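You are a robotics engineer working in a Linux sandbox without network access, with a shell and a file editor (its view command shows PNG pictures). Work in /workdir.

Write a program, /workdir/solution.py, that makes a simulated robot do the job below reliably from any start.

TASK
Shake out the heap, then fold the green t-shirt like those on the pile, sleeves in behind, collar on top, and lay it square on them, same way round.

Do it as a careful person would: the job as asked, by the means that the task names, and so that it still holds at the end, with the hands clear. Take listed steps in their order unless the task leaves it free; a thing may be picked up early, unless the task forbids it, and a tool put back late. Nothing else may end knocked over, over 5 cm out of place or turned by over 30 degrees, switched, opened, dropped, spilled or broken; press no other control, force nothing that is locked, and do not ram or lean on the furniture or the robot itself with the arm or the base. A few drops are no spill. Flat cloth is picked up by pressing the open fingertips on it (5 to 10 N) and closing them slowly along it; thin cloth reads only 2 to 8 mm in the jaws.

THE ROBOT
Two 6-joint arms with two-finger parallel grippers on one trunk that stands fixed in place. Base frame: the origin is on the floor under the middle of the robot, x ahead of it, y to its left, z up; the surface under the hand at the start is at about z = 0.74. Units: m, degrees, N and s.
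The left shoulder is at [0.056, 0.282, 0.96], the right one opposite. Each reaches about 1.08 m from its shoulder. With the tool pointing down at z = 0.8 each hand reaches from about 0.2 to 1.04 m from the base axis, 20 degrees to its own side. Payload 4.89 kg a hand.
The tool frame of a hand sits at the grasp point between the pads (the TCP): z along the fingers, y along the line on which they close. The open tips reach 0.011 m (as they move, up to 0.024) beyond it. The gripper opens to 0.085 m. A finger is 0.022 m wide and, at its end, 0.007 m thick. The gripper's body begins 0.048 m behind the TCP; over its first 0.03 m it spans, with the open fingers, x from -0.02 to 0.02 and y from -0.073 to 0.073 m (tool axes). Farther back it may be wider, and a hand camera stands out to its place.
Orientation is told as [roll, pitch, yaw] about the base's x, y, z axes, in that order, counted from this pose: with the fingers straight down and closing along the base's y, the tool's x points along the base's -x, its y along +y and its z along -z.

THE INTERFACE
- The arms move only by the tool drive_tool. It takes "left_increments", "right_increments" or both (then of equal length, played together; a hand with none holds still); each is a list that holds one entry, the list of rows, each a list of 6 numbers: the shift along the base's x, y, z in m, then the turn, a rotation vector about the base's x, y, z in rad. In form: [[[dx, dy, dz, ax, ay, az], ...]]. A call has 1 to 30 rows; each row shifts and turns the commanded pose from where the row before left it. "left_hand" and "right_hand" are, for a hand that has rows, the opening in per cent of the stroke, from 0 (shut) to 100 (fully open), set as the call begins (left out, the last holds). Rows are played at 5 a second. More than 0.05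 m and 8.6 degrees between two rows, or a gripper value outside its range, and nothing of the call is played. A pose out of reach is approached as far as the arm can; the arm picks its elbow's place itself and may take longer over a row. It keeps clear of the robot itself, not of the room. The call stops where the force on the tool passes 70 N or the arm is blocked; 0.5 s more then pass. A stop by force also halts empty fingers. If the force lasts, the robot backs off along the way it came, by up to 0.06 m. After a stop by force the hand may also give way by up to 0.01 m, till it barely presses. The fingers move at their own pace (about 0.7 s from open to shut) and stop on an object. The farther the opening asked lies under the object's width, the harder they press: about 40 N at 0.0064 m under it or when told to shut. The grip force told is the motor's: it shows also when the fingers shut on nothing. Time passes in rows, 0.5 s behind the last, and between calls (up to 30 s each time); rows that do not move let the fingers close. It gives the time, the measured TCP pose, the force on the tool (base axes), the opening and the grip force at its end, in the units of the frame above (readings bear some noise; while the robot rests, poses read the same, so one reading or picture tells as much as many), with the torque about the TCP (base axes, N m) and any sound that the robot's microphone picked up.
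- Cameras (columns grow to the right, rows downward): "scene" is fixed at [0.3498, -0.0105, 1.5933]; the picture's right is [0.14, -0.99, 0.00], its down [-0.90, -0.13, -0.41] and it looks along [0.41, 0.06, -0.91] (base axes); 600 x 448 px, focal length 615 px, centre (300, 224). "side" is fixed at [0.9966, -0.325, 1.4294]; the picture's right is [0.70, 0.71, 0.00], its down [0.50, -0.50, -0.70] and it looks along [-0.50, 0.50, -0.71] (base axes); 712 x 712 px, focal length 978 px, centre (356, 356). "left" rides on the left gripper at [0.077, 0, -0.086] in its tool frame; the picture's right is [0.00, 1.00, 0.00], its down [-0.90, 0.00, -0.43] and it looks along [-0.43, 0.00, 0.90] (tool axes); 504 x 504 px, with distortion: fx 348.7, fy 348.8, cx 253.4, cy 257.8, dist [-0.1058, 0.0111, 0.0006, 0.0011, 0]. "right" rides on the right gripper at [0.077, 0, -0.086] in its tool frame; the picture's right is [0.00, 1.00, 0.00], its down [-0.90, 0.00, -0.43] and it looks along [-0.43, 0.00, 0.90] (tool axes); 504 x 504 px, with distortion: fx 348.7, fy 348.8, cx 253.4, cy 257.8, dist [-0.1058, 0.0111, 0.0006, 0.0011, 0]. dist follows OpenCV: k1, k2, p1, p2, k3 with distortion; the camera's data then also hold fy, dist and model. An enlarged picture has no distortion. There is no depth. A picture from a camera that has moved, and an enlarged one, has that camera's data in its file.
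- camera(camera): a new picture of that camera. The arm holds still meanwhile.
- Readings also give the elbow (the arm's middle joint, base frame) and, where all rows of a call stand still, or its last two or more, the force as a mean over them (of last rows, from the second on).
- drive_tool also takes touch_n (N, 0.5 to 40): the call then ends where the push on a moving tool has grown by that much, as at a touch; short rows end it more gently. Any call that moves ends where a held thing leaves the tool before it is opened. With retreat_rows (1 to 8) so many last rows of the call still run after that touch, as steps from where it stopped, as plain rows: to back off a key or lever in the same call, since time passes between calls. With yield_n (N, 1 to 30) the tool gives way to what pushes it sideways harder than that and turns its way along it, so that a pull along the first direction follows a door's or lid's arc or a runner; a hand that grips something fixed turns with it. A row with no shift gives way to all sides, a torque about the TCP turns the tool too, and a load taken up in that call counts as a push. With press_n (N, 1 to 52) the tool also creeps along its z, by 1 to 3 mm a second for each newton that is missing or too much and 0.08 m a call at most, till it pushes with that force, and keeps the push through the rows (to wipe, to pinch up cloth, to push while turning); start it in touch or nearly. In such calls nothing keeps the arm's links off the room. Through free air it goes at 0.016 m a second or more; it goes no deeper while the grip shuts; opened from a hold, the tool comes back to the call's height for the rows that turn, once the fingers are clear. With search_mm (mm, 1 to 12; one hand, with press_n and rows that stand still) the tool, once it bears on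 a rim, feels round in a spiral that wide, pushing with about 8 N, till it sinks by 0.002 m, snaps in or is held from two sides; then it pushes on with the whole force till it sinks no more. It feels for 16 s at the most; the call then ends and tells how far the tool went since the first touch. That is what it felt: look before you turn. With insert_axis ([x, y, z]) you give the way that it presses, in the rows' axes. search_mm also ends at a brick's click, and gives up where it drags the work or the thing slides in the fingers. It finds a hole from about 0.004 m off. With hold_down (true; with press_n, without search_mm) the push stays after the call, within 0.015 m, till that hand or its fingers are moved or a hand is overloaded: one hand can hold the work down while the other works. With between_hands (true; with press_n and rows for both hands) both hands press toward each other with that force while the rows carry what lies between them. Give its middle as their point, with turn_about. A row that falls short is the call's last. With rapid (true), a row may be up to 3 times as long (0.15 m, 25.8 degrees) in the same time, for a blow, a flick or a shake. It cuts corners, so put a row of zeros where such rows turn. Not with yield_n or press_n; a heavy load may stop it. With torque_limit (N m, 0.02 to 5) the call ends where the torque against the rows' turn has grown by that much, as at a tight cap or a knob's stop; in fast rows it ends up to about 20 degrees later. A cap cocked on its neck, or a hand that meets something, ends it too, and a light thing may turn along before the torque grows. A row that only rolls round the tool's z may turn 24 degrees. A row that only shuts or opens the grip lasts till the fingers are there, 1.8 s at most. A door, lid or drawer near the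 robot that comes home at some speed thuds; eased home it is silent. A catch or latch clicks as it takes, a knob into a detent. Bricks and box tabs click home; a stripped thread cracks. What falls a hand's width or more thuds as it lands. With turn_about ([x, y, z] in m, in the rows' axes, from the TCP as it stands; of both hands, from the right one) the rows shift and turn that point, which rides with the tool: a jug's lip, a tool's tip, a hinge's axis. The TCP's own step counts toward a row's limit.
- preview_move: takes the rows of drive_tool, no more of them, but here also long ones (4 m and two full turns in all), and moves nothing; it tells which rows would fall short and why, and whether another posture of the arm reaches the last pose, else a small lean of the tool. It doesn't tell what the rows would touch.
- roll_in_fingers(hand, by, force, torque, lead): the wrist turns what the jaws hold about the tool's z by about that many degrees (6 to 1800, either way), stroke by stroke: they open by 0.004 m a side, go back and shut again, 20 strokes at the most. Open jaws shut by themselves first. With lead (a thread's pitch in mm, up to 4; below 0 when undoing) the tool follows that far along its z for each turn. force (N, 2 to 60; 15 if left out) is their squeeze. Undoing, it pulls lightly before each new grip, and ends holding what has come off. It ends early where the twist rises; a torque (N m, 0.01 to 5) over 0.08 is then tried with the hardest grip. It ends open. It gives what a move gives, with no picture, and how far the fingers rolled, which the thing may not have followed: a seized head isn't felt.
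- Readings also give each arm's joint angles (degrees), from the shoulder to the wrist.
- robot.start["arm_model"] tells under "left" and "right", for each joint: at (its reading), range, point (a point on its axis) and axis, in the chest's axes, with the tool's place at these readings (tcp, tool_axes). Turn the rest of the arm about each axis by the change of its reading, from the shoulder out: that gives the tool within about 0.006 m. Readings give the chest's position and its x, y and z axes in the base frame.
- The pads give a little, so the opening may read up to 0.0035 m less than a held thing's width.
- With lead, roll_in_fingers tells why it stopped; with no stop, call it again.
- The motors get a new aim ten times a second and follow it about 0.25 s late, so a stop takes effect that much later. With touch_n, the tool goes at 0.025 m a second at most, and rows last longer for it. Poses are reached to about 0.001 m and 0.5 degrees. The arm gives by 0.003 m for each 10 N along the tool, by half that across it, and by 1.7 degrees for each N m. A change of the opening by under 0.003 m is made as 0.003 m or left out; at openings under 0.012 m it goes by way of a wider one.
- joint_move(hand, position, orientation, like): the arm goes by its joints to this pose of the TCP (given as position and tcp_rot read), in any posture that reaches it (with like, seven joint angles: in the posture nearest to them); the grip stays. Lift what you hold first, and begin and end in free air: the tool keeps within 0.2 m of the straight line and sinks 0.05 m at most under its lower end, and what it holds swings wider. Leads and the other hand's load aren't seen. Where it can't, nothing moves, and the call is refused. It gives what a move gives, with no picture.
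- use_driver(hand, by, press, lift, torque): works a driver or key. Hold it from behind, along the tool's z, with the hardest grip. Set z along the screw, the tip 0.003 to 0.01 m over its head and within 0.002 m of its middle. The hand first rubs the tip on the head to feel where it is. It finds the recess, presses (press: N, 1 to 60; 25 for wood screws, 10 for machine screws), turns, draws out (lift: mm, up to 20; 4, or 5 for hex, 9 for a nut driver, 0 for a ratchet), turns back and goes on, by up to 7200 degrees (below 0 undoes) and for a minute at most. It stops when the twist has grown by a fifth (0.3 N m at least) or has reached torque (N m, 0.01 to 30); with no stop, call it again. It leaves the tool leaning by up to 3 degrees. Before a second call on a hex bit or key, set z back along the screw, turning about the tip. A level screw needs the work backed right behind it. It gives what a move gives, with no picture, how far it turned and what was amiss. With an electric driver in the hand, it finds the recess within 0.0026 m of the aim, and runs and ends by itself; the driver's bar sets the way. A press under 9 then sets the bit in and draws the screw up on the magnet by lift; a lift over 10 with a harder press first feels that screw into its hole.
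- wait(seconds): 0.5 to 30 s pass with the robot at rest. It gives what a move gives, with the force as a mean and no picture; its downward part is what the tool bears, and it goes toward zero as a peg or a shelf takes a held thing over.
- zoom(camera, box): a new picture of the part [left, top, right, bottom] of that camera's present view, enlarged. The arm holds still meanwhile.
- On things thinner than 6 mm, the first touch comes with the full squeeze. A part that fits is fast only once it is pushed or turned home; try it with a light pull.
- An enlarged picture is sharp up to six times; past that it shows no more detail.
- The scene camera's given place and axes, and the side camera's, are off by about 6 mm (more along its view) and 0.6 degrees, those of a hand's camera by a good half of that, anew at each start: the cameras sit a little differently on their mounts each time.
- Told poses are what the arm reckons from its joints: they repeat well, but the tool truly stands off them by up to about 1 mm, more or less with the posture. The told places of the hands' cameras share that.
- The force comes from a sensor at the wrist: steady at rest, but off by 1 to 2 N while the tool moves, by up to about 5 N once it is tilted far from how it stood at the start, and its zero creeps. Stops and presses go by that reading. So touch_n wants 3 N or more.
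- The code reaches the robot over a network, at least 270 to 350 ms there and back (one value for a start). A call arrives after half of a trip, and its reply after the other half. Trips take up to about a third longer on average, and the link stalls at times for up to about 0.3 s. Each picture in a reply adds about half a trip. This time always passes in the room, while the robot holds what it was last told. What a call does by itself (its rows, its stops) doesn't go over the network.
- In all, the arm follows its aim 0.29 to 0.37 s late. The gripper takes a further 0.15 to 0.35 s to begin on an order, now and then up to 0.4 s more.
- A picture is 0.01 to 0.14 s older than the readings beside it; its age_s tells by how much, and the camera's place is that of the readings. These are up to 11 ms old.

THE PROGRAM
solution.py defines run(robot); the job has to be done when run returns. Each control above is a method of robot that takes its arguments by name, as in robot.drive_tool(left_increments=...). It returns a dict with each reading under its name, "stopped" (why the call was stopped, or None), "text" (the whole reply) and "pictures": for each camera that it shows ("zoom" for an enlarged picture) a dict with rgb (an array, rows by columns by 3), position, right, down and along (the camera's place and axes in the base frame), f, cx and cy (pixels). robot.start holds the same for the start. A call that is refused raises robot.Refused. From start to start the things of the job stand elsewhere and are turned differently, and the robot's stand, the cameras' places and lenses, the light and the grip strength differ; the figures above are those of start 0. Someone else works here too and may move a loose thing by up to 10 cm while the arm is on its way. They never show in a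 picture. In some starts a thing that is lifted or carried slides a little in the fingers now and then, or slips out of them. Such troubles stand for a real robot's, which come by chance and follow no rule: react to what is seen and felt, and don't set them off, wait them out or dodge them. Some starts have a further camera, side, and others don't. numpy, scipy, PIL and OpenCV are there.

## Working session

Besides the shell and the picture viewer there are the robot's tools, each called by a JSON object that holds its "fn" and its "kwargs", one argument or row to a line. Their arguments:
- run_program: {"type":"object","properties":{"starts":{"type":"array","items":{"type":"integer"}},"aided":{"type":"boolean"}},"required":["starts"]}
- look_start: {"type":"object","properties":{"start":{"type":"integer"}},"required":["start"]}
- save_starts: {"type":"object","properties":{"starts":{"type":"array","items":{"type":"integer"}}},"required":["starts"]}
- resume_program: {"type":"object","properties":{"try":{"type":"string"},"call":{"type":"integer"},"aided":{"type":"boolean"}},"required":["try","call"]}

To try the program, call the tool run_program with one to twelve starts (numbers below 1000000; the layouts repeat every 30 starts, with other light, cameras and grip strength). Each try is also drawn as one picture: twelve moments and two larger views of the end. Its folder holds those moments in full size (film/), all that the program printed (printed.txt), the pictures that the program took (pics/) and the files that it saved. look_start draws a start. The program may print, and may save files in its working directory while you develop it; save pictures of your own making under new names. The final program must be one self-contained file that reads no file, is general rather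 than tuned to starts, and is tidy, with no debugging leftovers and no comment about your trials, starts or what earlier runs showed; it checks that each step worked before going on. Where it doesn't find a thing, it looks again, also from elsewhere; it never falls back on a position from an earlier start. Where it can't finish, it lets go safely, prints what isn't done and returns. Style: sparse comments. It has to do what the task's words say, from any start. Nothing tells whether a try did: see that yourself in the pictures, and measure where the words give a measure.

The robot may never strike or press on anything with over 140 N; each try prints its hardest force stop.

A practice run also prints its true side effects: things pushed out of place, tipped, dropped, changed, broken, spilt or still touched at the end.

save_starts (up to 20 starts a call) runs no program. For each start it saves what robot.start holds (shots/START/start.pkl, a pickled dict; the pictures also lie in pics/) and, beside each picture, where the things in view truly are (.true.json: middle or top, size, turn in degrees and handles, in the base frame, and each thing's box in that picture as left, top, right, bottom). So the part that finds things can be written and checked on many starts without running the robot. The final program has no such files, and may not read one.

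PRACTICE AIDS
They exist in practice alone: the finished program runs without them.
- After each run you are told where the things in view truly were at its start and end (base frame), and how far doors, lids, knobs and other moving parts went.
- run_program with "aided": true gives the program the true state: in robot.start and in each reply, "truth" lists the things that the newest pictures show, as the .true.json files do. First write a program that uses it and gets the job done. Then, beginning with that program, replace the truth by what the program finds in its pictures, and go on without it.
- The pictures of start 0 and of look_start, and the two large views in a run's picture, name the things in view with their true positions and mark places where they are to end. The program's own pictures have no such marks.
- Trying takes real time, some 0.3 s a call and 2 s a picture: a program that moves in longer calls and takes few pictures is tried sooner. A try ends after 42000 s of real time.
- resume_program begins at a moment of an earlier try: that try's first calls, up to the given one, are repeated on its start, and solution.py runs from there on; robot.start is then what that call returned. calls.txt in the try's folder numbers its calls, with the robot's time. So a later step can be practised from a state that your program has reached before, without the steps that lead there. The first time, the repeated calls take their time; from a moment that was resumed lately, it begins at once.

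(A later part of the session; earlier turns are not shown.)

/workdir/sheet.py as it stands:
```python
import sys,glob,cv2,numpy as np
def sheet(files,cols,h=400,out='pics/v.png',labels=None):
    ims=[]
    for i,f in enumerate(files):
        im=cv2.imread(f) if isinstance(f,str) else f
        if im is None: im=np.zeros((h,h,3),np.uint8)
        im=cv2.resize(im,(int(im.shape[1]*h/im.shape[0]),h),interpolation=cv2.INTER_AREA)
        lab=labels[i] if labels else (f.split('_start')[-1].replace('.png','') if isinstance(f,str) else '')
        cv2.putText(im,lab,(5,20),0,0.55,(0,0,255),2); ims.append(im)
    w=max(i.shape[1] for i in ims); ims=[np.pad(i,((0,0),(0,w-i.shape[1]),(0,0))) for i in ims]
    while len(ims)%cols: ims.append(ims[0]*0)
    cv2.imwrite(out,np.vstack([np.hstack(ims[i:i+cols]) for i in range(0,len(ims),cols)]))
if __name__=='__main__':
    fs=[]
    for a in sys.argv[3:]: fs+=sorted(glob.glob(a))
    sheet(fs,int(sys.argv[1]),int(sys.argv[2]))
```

View /workdir/pics/v.png

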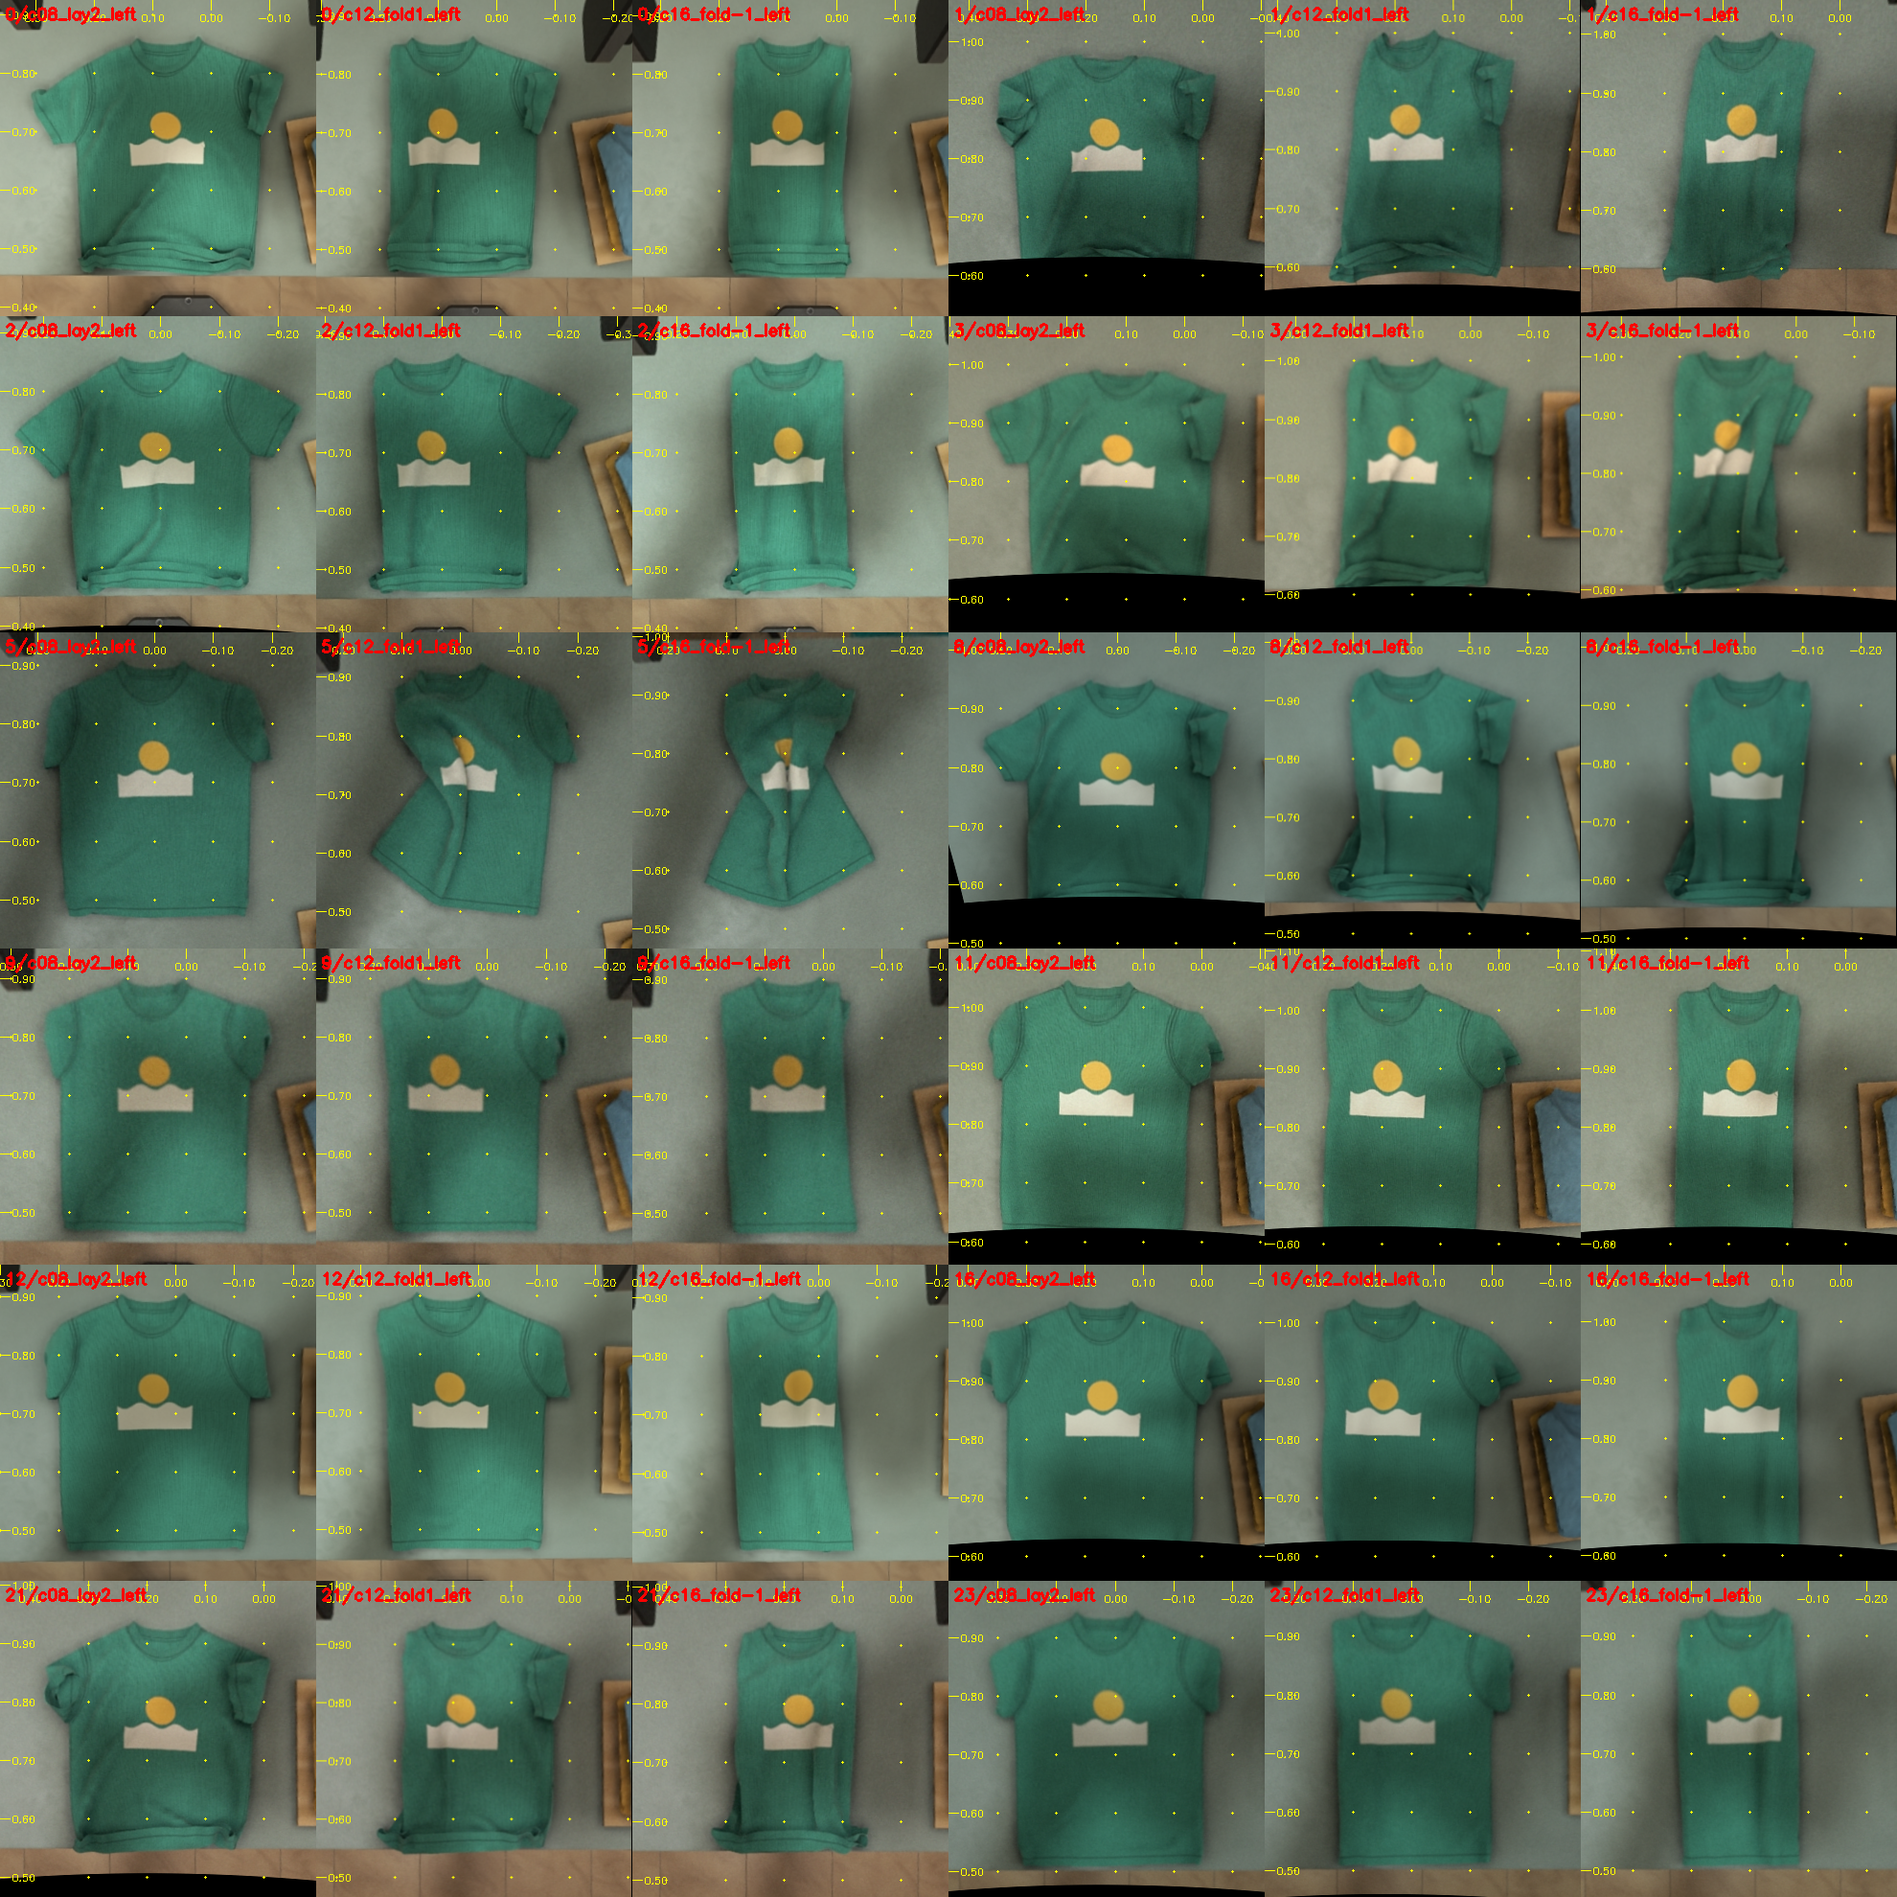

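```bash
cd /workdir; python3 - <<'E'
import glob
from sheet import sheet
fs=[]
for s in (12,16,9,2):
    for t in ('up-1_side','hang_side','place_side','low_right'):
        g=glob.glob(f'runs/007_start{s}/c*_{t}.png'); fs.append(g[0] if g else 'none')
sheet(fs,4,490)
E
for s in 0 1 2 3 5 8 9 11 12 16 21 23; do echo -n "$s: "; grep -E "pinch n=(1|5) " runs/007_start$s/log.txt | sed -E 's/.* t=([0-9.]+).*op([0-9.]+) \|.*op([0-9.]+).*/\2,\3/' | tr '\n' ' '; grep -E "^strip" runs/007_start$s/log.txt | cut -c1-100; done; grep -v own runs/007_start12/log.txt | cut -c1-250
```

```text
0: 2.3,2.9 3.6,2.0 3.6,3.6 4.0,4.9 3.2,2.3 strip [0.458 0.089] -1.942525411113475 0.3944925671728632 0.09714152548118977 -0.09115720068353811
1: 2.5,1.5 3.1,3.7 3.7,3.1 3.7,4.0 4.0,3.7 strip [0.584 0.192] -6.276582661340222 0.41208455106622666 0.09811031256923282 -0.09558131561020244
2: 2.5,2.7 3.5,4.0 4.0,6.0 4.5,4.7 5.5,6.7 strip [0.47  0.002] 2.062619298440433 0.38845160616359575 0.09293049485248747 -0.0933808941984232
3: 2.3,1.6 2.9,3.6 3.6,3.9 2.3,2.1 3.9,2.3 strip [0.603 0.136] -5.704288582478918 0.3981462923788508 0.09095687496829187 -0.08198050005193516
5: 2.8,2.4 4.8,2.8 3.2,0.0 3.6,0.0 4.4,4.0 strip [ 0.545 -0.012] 2.4001077210751744 0.3827984230799837 0.09625327971341052 -0.10390629081736934
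8: 2.5,2.5 3.2,2.9 4.0,2.5 3.6,3.6 6.1,3.6 strip [0.56  0.015] -4.417245398765476 0.3893924021572629 0.08616228498597694 -0.09484342833152205
9: 2.9,2.4 4.1,4.3 3.6,4.1 3.6,4.3 6.0,7.2 strip [0.471 0.055] 2.224298206489917 0.42297813592572703 0.10018046212904602 -0.09805846992648196
11: 2.9,2.9 3.6,3.2 4.3,3.6 3.2,3.2 6.7,4.3 strip [0.631 0.192] -1.24143171089354 0.40374693168711934 0.0975885719687442 -0.09658254575816916
12: 2.9,2.4 3.5,4.0 4.0,2.9 3.3,4.0 4.0,6.8 strip [0.47  0.041] 3.4942656723326384 0.42960486220126 0.09114040078717243 -0.08950014010170254
16: 2.9,2.4 4.0,2.9 3.6,4.0 3.6,4.0 6.7,6.5 strip [0.624 0.176] 0.2612955983536268 0.40559166245755796 0.09938720653283223 -0.09864721810293843
21: 2.3,2.3 4.3,4.1 4.1,3.2 3.5,3.5 6.1,4.9 strip [0.551 0.19 ] -2.600286942024076 0.37933674343561885 0.09728382234513437 -0.09715157599338925
23: 3.2,2.4 3.2,2.9 5.1,3.5 3.5,5.1 4.8,6.4 strip [0.512 0.015] 1.4857651684713034 0.42440560132533434 0.10248512482789125 -0.09965439100052029
12 (0.038, 0, 0.03, 0.2, 35, 0.04, 0.018, 50)
1  n=3 t=1.7 r=5 | [0.6, 0.16, 1.269, -10, 0, 0] F[-0.9, -0.1, 0.5] op85.1 | [0.56, -0.281, 1.27, -11, 0, 0] F[0.2, 0.1, 0.2] op85.1  left joints allow a turn about the tool's z of: [180.0, -160.0] right joints allow a turn about the tool's z of: [17
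2 cam c01_survey_left 
3 cam c02_survey_right 
4  n=2 t=4.4 r=15 | [0.677, 0.081, 1.119, -15, 0, 0] F[-0.7, -0.5, 0.4] op85.1 | [0.663, -0.332, 1.099, -15, 0, 0] F[0.8, -0.7, -1.3] op85.1  left joints allow a turn about the tool's z of: [190.0, -160.0] right joints allow a turn about the tool's z
5 cam c03_close_left 
6 cam c04_close_right 
7 pinch n=8 t=8.3 r=58 | [0.65, 0.169, 0.752, 0, 0, 0] F[0.3, 0.1, 0.5] op42.0 | [0.759, -0.031, 0.752, 0, 0, 45] F[0.1, 0.2, 0.3] op42.5  left joints allow a turn about the tool's z of: [180.0, -160.0] right joints allow a turn about the tool's z of
   aim left [0.651 0.168 0.743 0.    0.    0.   ] off [-0.001   0.0007  0.0091]
   aim right [ 7.60e-01 -3.30e-02  7.43e-01  0.00e+00  0.00e+00  4.50e+01] off [-0.0005  0.0015  0.0086]
8 pinch n=3 t=10.0 r=131 | [0.651, 0.168, 0.743, 0, 0, 0] F[-0.6, 0.8, 5.7] op42.0 | [0.76, -0.033, 0.744, 0, 0, 45] F[-2.3, 0.3, 8.5] op42.9  left joints allow a turn about the tool's z of: [180.0, -160.0] right joints allow a turn about the tool's 
9 pinch n=1 t=12.1 r=232 | [0.652, 0.167, 0.745, 0, 0, 0] F[1.1, -1.3, 7.0] op2.9 | [0.76, -0.033, 0.746, 1, 0, 45] F[-0.7, 1.5, 7.9] op2.4  left joints allow a turn about the tool's z of: [180.0, -160.0] right joints allow a turn about the tool's z 
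10  n=7 t=15.4 r=349 | [0.715, 0.257, 1.117, 0, 0, -38] F[-0.7, -0.4, 0.0] op2.9 | [0.644, -0.157, 1.116, -1, 0, 6] F[0.2, 0.2, -1.0] op2.4  left joints allow a turn about the tool's z of: [140.0, -210.0] right joints allow a turn about the tool's z 
11  n=5 t=18.3 r=440 | [0.722, 0.295, 1.117, 0, 0, -38] F[-0.5, -3.0, -0.6] op2.9 | [0.637, -0.194, 1.116, 0, 0, 6] F[1.3, 2.2, -0.5] op2.4 STOP stopped in row 5 (right hand): the force on the tool changed by as much as was asked; the commanded pose 
width 0.48471601156775235
12  n=16 t=23.6 r=681 | [0.902, 0.001, 1.09, 24, -11, -119] F[1.0, 0.8, -1.6] op2.9 | [0.457, -0.001, 1.091, -1, 2, -74] F[0.7, 0.4, -0.7] op2.4  left joints allow a turn about the tool's z of: [70.0, -270.0] right joints allow a turn about the tool'
13  n=10 t=27.5 r=850 | [0.903, 0.308, 0.765, 6, -2, -119] F[0.3, 0.2, -0.2] op2.4 | [0.458, 0.31, 0.765, -6, 4, -74] F[0.3, 0.0, -0.3] op2.0  left joints allow a turn about the tool's z of: [50.0, -290.0] right joints allow a turn about the tool's z
14 let_go n=6 t=30.6 r=919 | [0.901, 0.31, 0.935, 13, -5, -119] F[1.4, 0.0, -0.5] op44.9 | [0.459, 0.309, 0.933, -12, 11, -74] F[0.0, 1.0, 0.0] op44.9  left joints allow a turn about the tool's z of: [50.0, -290.0] right joints allow a turn about the
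15 let_go n=9 t=34.4 r=930 | [0.631, 0.17, 1.221, -10, 0, 0] F[-0.5, -0.1, 0.4] op84.7 | [0.5, -0.329, 1.051, 0, 0, 0] F[0.3, -0.7, -0.4] op44.9  left joints allow a turn about the tool's z of: [180.0, -160.0] right joints allow a turn about the tool
16 cam c05_lay1_left 
17 cam c06_lay1_side 
a0 93.10885679630127
18 pinch n=10 t=39.5 r=976 | [0.56, 0.01, 0.75, 0, 0, 93] F[0.0, 0.2, 0.2] op37.6 | [0.839, 0.025, 0.751, 0, 1, 93] F[0.5, -0.7, 0.0] op37.6  left joints allow a turn about the tool's z of: [290.0, -50.0] right joints allow a turn about the tool's z 
   aim left [5.6100e-01 1.0000e-02 7.4300e-01 0.0000e+00 0.0000e+00 9.3109e+01] off [-0.0008 -0.0003  0.0072]
   aim right [ 8.4000e-01  2.5000e-02  7.4300e-01 -2.1000e-02  4.2600e-01  9.3107e+01] off [-0.0003 -0.0001  0.0081]
19 pinch n=3 t=41.2 r=1019 | [0.562, 0.01, 0.743, 0, 0, 93] F[0.0, 0.1, 8.1] op38.1 | [0.839, 0.025, 0.743, 0, 1, 93] F[0.2, -0.3, 6.9] op38.1  left joints allow a turn about the tool's z of: [290.0, -50.0] right joints allow a turn about the tool's 
20 pinch n=5 t=43.4 r=1088 | [0.578, 0.011, 0.745, 0, 0, 93] F[-0.5, -0.8, 8.2] op3.5 | [0.824, 0.025, 0.744, 0, 1, 93] F[2.4, 0.7, 8.5] op4.0  left joints allow a turn about the tool's z of: [290.0, -50.0] right joints allow a turn about the tool's 
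width 0.24679025773725655
xh yc xfar 0.48 0.02629542805991314 0.9299999999999999
21  n=15 t=48.3 r=1222 | [0.929, 0.149, 1.185, 35, 0, 0] F[2.3, -0.1, -1.9] op3.3 | [0.929, -0.097, 1.186, 37, 0, 0] F[1.9, -0.8, -0.5] op4.0  left joints allow a turn about the tool's z of: [180.0, -160.0] right joints allow a turn about the tool's 
22 cam c07_hang2_side 
23  n=14 t=52.7 r=1349 | [0.48, 0.149, 0.757, 25, 0, 0] F[2.3, 0.0, -0.8] op3.3 | [0.48, -0.097, 0.756, 25, 0, 0] F[1.9, -0.6, 0.1] op4.0  left joints allow a turn about the tool's z of: [190.0, -150.0] right joints allow a turn about the tool's z of
24 let_go n=5 t=56.2 r=1413 | [0.469, 0.151, 0.904, 25, 0, 0] F[1.8, -0.1, -1.4] op40.5 | [0.467, -0.097, 0.903, 25, 0, 0] F[1.3, -1.3, -0.1] op40.0  left joints allow a turn about the tool's z of: [190.0, -150.0] right joints allow a turn about the 
25 let_go n=4 t=58.3 r=1419 | [0.636, 0.028, 1.217, -4, -4, 0] F[-0.9, 0.4, 0.5] op85.1 | [0.5, -0.33, 1.051, 0, 0, 0] F[0.4, 0.4, -0.2] op40.0  left joints allow a turn about the tool's z of: [190.0, -150.0] right joints allow a turn about the tool'
26 cam c08_lay2_left 
27 cam c09_lay2_side 
side 1 [0.469 0.031] 2.834919589524295 0.4279845392464606 0.0035670807816194556 0.4115896481674154
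28 pinch n=8 t=62.4 r=1447 | [0.862, 0.147, 0.75, 1, 0, 3] F[0.1, 0.1, 0.4] op29.7 | [0.476, 0.129, 0.751, -1, 0, 3] F[0.5, -0.2, 0.6] op29.9  left joints allow a turn about the tool's z of: [180.0, -160.0] right joints allow a turn about the tool's 
   aim left [0.862 0.148 0.743 0.606 0.03  2.834] off [ 0.0003 -0.0005  0.0065]
   aim right [ 0.476  0.129  0.743 -0.447 -0.021  2.834] off [0.0004 0.0002 0.0079]
29 pinch n=3 t=64.0 r=1489 | [0.862, 0.147, 0.744, 1, 0, 3] F[-1.5, 0.6, 10.4] op29.9 | [0.476, 0.129, 0.744, -1, 0, 3] F[-0.1, -0.4, 10.3] op30.4  left joints allow a turn about the tool's z of: [180.0, -160.0] right joints allow a turn about the to
30 pinch n=1 t=70.0 r=1772 | [0.863, 0.148, 0.744, 1, 0, 3] F[-1.4, 0.5, 7.4] op4.0 | [0.476, 0.129, 0.745, -1, -1, 3] F[0.3, -1.7, 6.8] op2.9  left joints allow a turn about the tool's z of: [180.0, -160.0] right joints allow a turn about the tool's
31  n=7 t=73.4 r=1912 | [0.869, -0.003, 0.936, 9, -4, 3] F[0.2, 0.7, -0.8] op4.0 | [0.483, -0.022, 0.937, -1, -1, 3] F[0.2, 0.5, -0.6] op2.9  left joints allow a turn about the tool's z of: [190.0, -150.0] right joints allow a turn about the tool's z
32 cam c10_up1_side 
33  n=9 t=77.1 r=2059 | [0.862, 0.151, 0.759, 3, -35, 3] F[-1.1, 1.0, -0.9] op4.0 | [0.477, 0.132, 0.76, 0, -35, 3] F[1.0, -0.9, -1.3] op2.9  left joints allow a turn about the tool's z of: [170.0, -170.0] right joints allow a turn about the tool's z
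34 cam c11_dn1_side 
35 let_go n=5 t=79.7 r=2149 | [0.859, 0.172, 0.907, 12, -34, 2] F[-0.2, 1.3, -1.8] op27.9 | [0.477, 0.151, 0.907, -9, -27, 3] F[0.3, -0.6, -0.4] op27.5  left joints allow a turn about the tool's z of: [180.0, -170.0] right joints allow a turn about t
36 let_go n=5 t=82.7 r=2155 | [0.632, 0.045, 1.219, -6, -3, 0] F[-0.2, 0.3, 0.2] op84.7 | [0.499, -0.331, 1.05, 0, 0, 0] F[0.4, 0.6, -0.2] op27.5  left joints allow a turn about the tool's z of: [190.0, -150.0] right joints allow a turn about the too
37 cam c12_fold1_left 
38 cam c13_fold1_side 
side -1 [0.469 0.049] 3.5171754858848536 0.4293827649737183 -0.006526916215552069 0.4172909172434428
39 pinch n=7 t=87.3 r=2198 | [0.882, -0.025, 0.752, 9, 0, 3] F[0.7, 0.0, -0.4] op29.9 | [0.476, -0.047, 0.751, 0, 0, 4] F[0.7, 0.0, -0.4] op30.4  left joints allow a turn about the tool's z of: [200.0, -150.0] right joints allow a turn about the tool
   aim left [ 0.882 -0.023  0.745  8.     0.457  3.295] off [ 0.0002 -0.0015  0.0078]
   aim right [ 0.476 -0.048  0.743  0.     0.     3.517] off [0.0002 0.0006 0.0083]
40 pinch n=3 t=88.9 r=2245 | [0.882, -0.023, 0.745, 9, 1, 3] F[-2.0, -0.4, 10.0] op30.4 | [0.476, -0.047, 0.744, 0, 0, 4] F[-1.7, -0.8, 11.3] op30.8  left joints allow a turn about the tool's z of: [200.0, -150.0] right joints allow a turn about the 
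41 pinch n=1 t=95.0 r=2531 | [0.883, -0.023, 0.746, 10, 1, 3] F[1.6, -0.4, 7.6] op3.3 | [0.476, -0.047, 0.745, 0, 0, 4] F[0.2, -0.9, 7.6] op4.0  left joints allow a turn about the tool's z of: [200.0, -150.0] right joints allow a turn about the tool'
42  n=7 t=97.4 r=2650 | [0.873, 0.128, 0.935, 10, 1, 3] F[0.8, -0.2, -1.1] op2.9 | [0.467, 0.101, 0.937, 0, 0, 4] F[0.7, -0.6, -0.7] op4.0  left joints allow a turn about the tool's z of: [190.0, -160.0] right joints allow a turn about the tool's z o
43 cam c14_up-1_side 
44  n=9 t=100.8 r=2799 | [0.883, -0.026, 0.76, 24, 22, 3] F[2.6, -1.2, -0.6] op2.9 | [0.477, -0.05, 0.759, -2, 35, 4] F[-0.5, 1.6, 0.4] op4.0  left joints allow a turn about the tool's z of: [200.0, -140.0] right joints allow a turn about the tool's 
45 cam c15_dn-1_side 
46 let_go n=5 t=103.6 r=2898 | [0.869, -0.039, 0.908, 27, 20, 3] F[3.4, -1.0, -0.5] op27.9 | [0.478, -0.07, 0.908, -2, 35, 4] F[-0.6, 0.3, -1.0] op27.9  left joints allow a turn about the tool's z of: [200.0, -140.0] right joints allow a turn about t
47 let_go n=4 t=105.7 r=2904 | [0.631, 0.063, 1.219, -7, -2, 0] F[-0.2, 0.4, 0.0] op84.7 | [0.5, -0.33, 1.049, 0, 0, 0] F[0.6, -0.3, -0.1] op27.9  left joints allow a turn about the tool's z of: [190.0, -150.0] right joints allow a turn about the too
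48 cam c16_fold-1_left 
49 cam c17_fold-1_side 
strip [0.47  0.041] 3.4942656723326384 0.42960486220126 0.09114040078717243 -0.08950014010170254
50 pinch n=10 t=110.1 r=2935 | [0.664, 0.12, 0.757, 1, -14, -87] F[-0.3, 0.9, -0.5] op40.5 | [0.672, -0.012, 0.758, -1, 14, 94] F[-0.1, 0.4, 0.8] op40.0  left joints allow a turn about the tool's z of: [90.0, -250.0] right joints allow a turn about t
   aim left [  0.664   0.12    0.749   0.734 -12.019 -86.505] off [-0.0002 -0.0002  0.0076]
   aim right [ 6.7200e-01 -1.2000e-02  7.4900e-01 -7.0300e-01  1.1497e+01  9.3498e+01] off [-0.0004  0.0005  0.009 ]
51 pinch n=3 t=111.8 r=2995 | [0.665, 0.118, 0.746, 1, -14, -87] F[-1.5, 1.6, 5.1] op40.7 | [0.673, -0.011, 0.748, -1, 14, 94] F[-0.1, 0.6, 3.7] op40.0  left joints allow a turn about the tool's z of: [90.0, -250.0] right joints allow a turn about th
52 pinch n=1 t=117.7 r=3352 | [0.665, 0.118, 0.748, 1, -14, -87] F[-0.9, -0.2, 8.5] op4.0 | [0.673, -0.01, 0.749, 0, 14, 94] F[-0.2, 1.2, 8.1] op6.8  left joints allow a turn about the tool's z of: [90.0, -250.0] right joints allow a turn about the t
reach 0.2600000000000001
53  n=17 t=122.2 r=3565 | [0.828, -0.27, 1.032, 40, -23, -91] F[2.0, 0.6, -1.9] op3.5 | [0.826, -0.399, 1.03, 25, 9, 89] F[1.2, -1.3, -0.7] op5.9  left joints allow a turn about the tool's z of: [110.0, -230.0] right joints allow a turn about the too
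54 cam c18_hang_side 
55  n=12 t=126.4 r=3825 | [0.585, -0.266, 0.815, 53, -20, -91] F[3.0, -0.5, -3.3] op3.5 | [0.583, -0.395, 0.815, 49, 15, 89] F[3.2, -0.6, -0.1] op4.8  left joints allow a turn about the tool's z of: [120.0, -220.0] right joints allow a turn about the
56 cam c19_place_side 
57 let_go n=5 t=129.9 r=3938 | [0.554, -0.255, 0.956, 50, -23, -91] F[2.8, 0.1, -3.3] op29.7 | [0.554, -0.404, 0.959, 49, 14, 89] F[2.4, 0.0, -0.1] op29.9  left joints allow a turn about the tool's z of: [120.0, -220.0] right joints allow a turn abou
58 let_go n=8 t=133.4 r=3947 | [0.5, 0.42, 1.05, 0, 0, 0] F[0.0, -0.1, -0.2] op29.7 | [0.663, -0.332, 1.22, -10, 0, 0] F[-0.1, 0.3, -0.1] op85.1  left joints allow a turn about the tool's z of: [150.0, -190.0] right joints allow a turn about the tool
59 cam c20_end_right 
60 cam c21_end_side 
61  n=2 t=136.1 r=3957 | [0.499, 0.42, 1.05, 0, 0, 0] F[0.2, -0.1, -0.4] op29.7 | [0.661, -0.331, 1.05, -14, 0, 0] F[-0.2, 0.6, 0.2] op85.1  right joints allow a turn about the tool's z of: [170.0, -170.0] 
62 cam c22_top_right 
63  n=3 t=139.2 r=3965 | [0.5, 0.42, 1.05, 0, 0, 0] F[0.2, 0.1, -0.1] op29.7 | [0.483, -0.332, 0.93, 25, 0, 0] F[1.5, -0.1, 0.4] op85.1  right joints allow a turn about the tool's z of: [180.0, -160.0] 
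64 cam c23_low_right 
```

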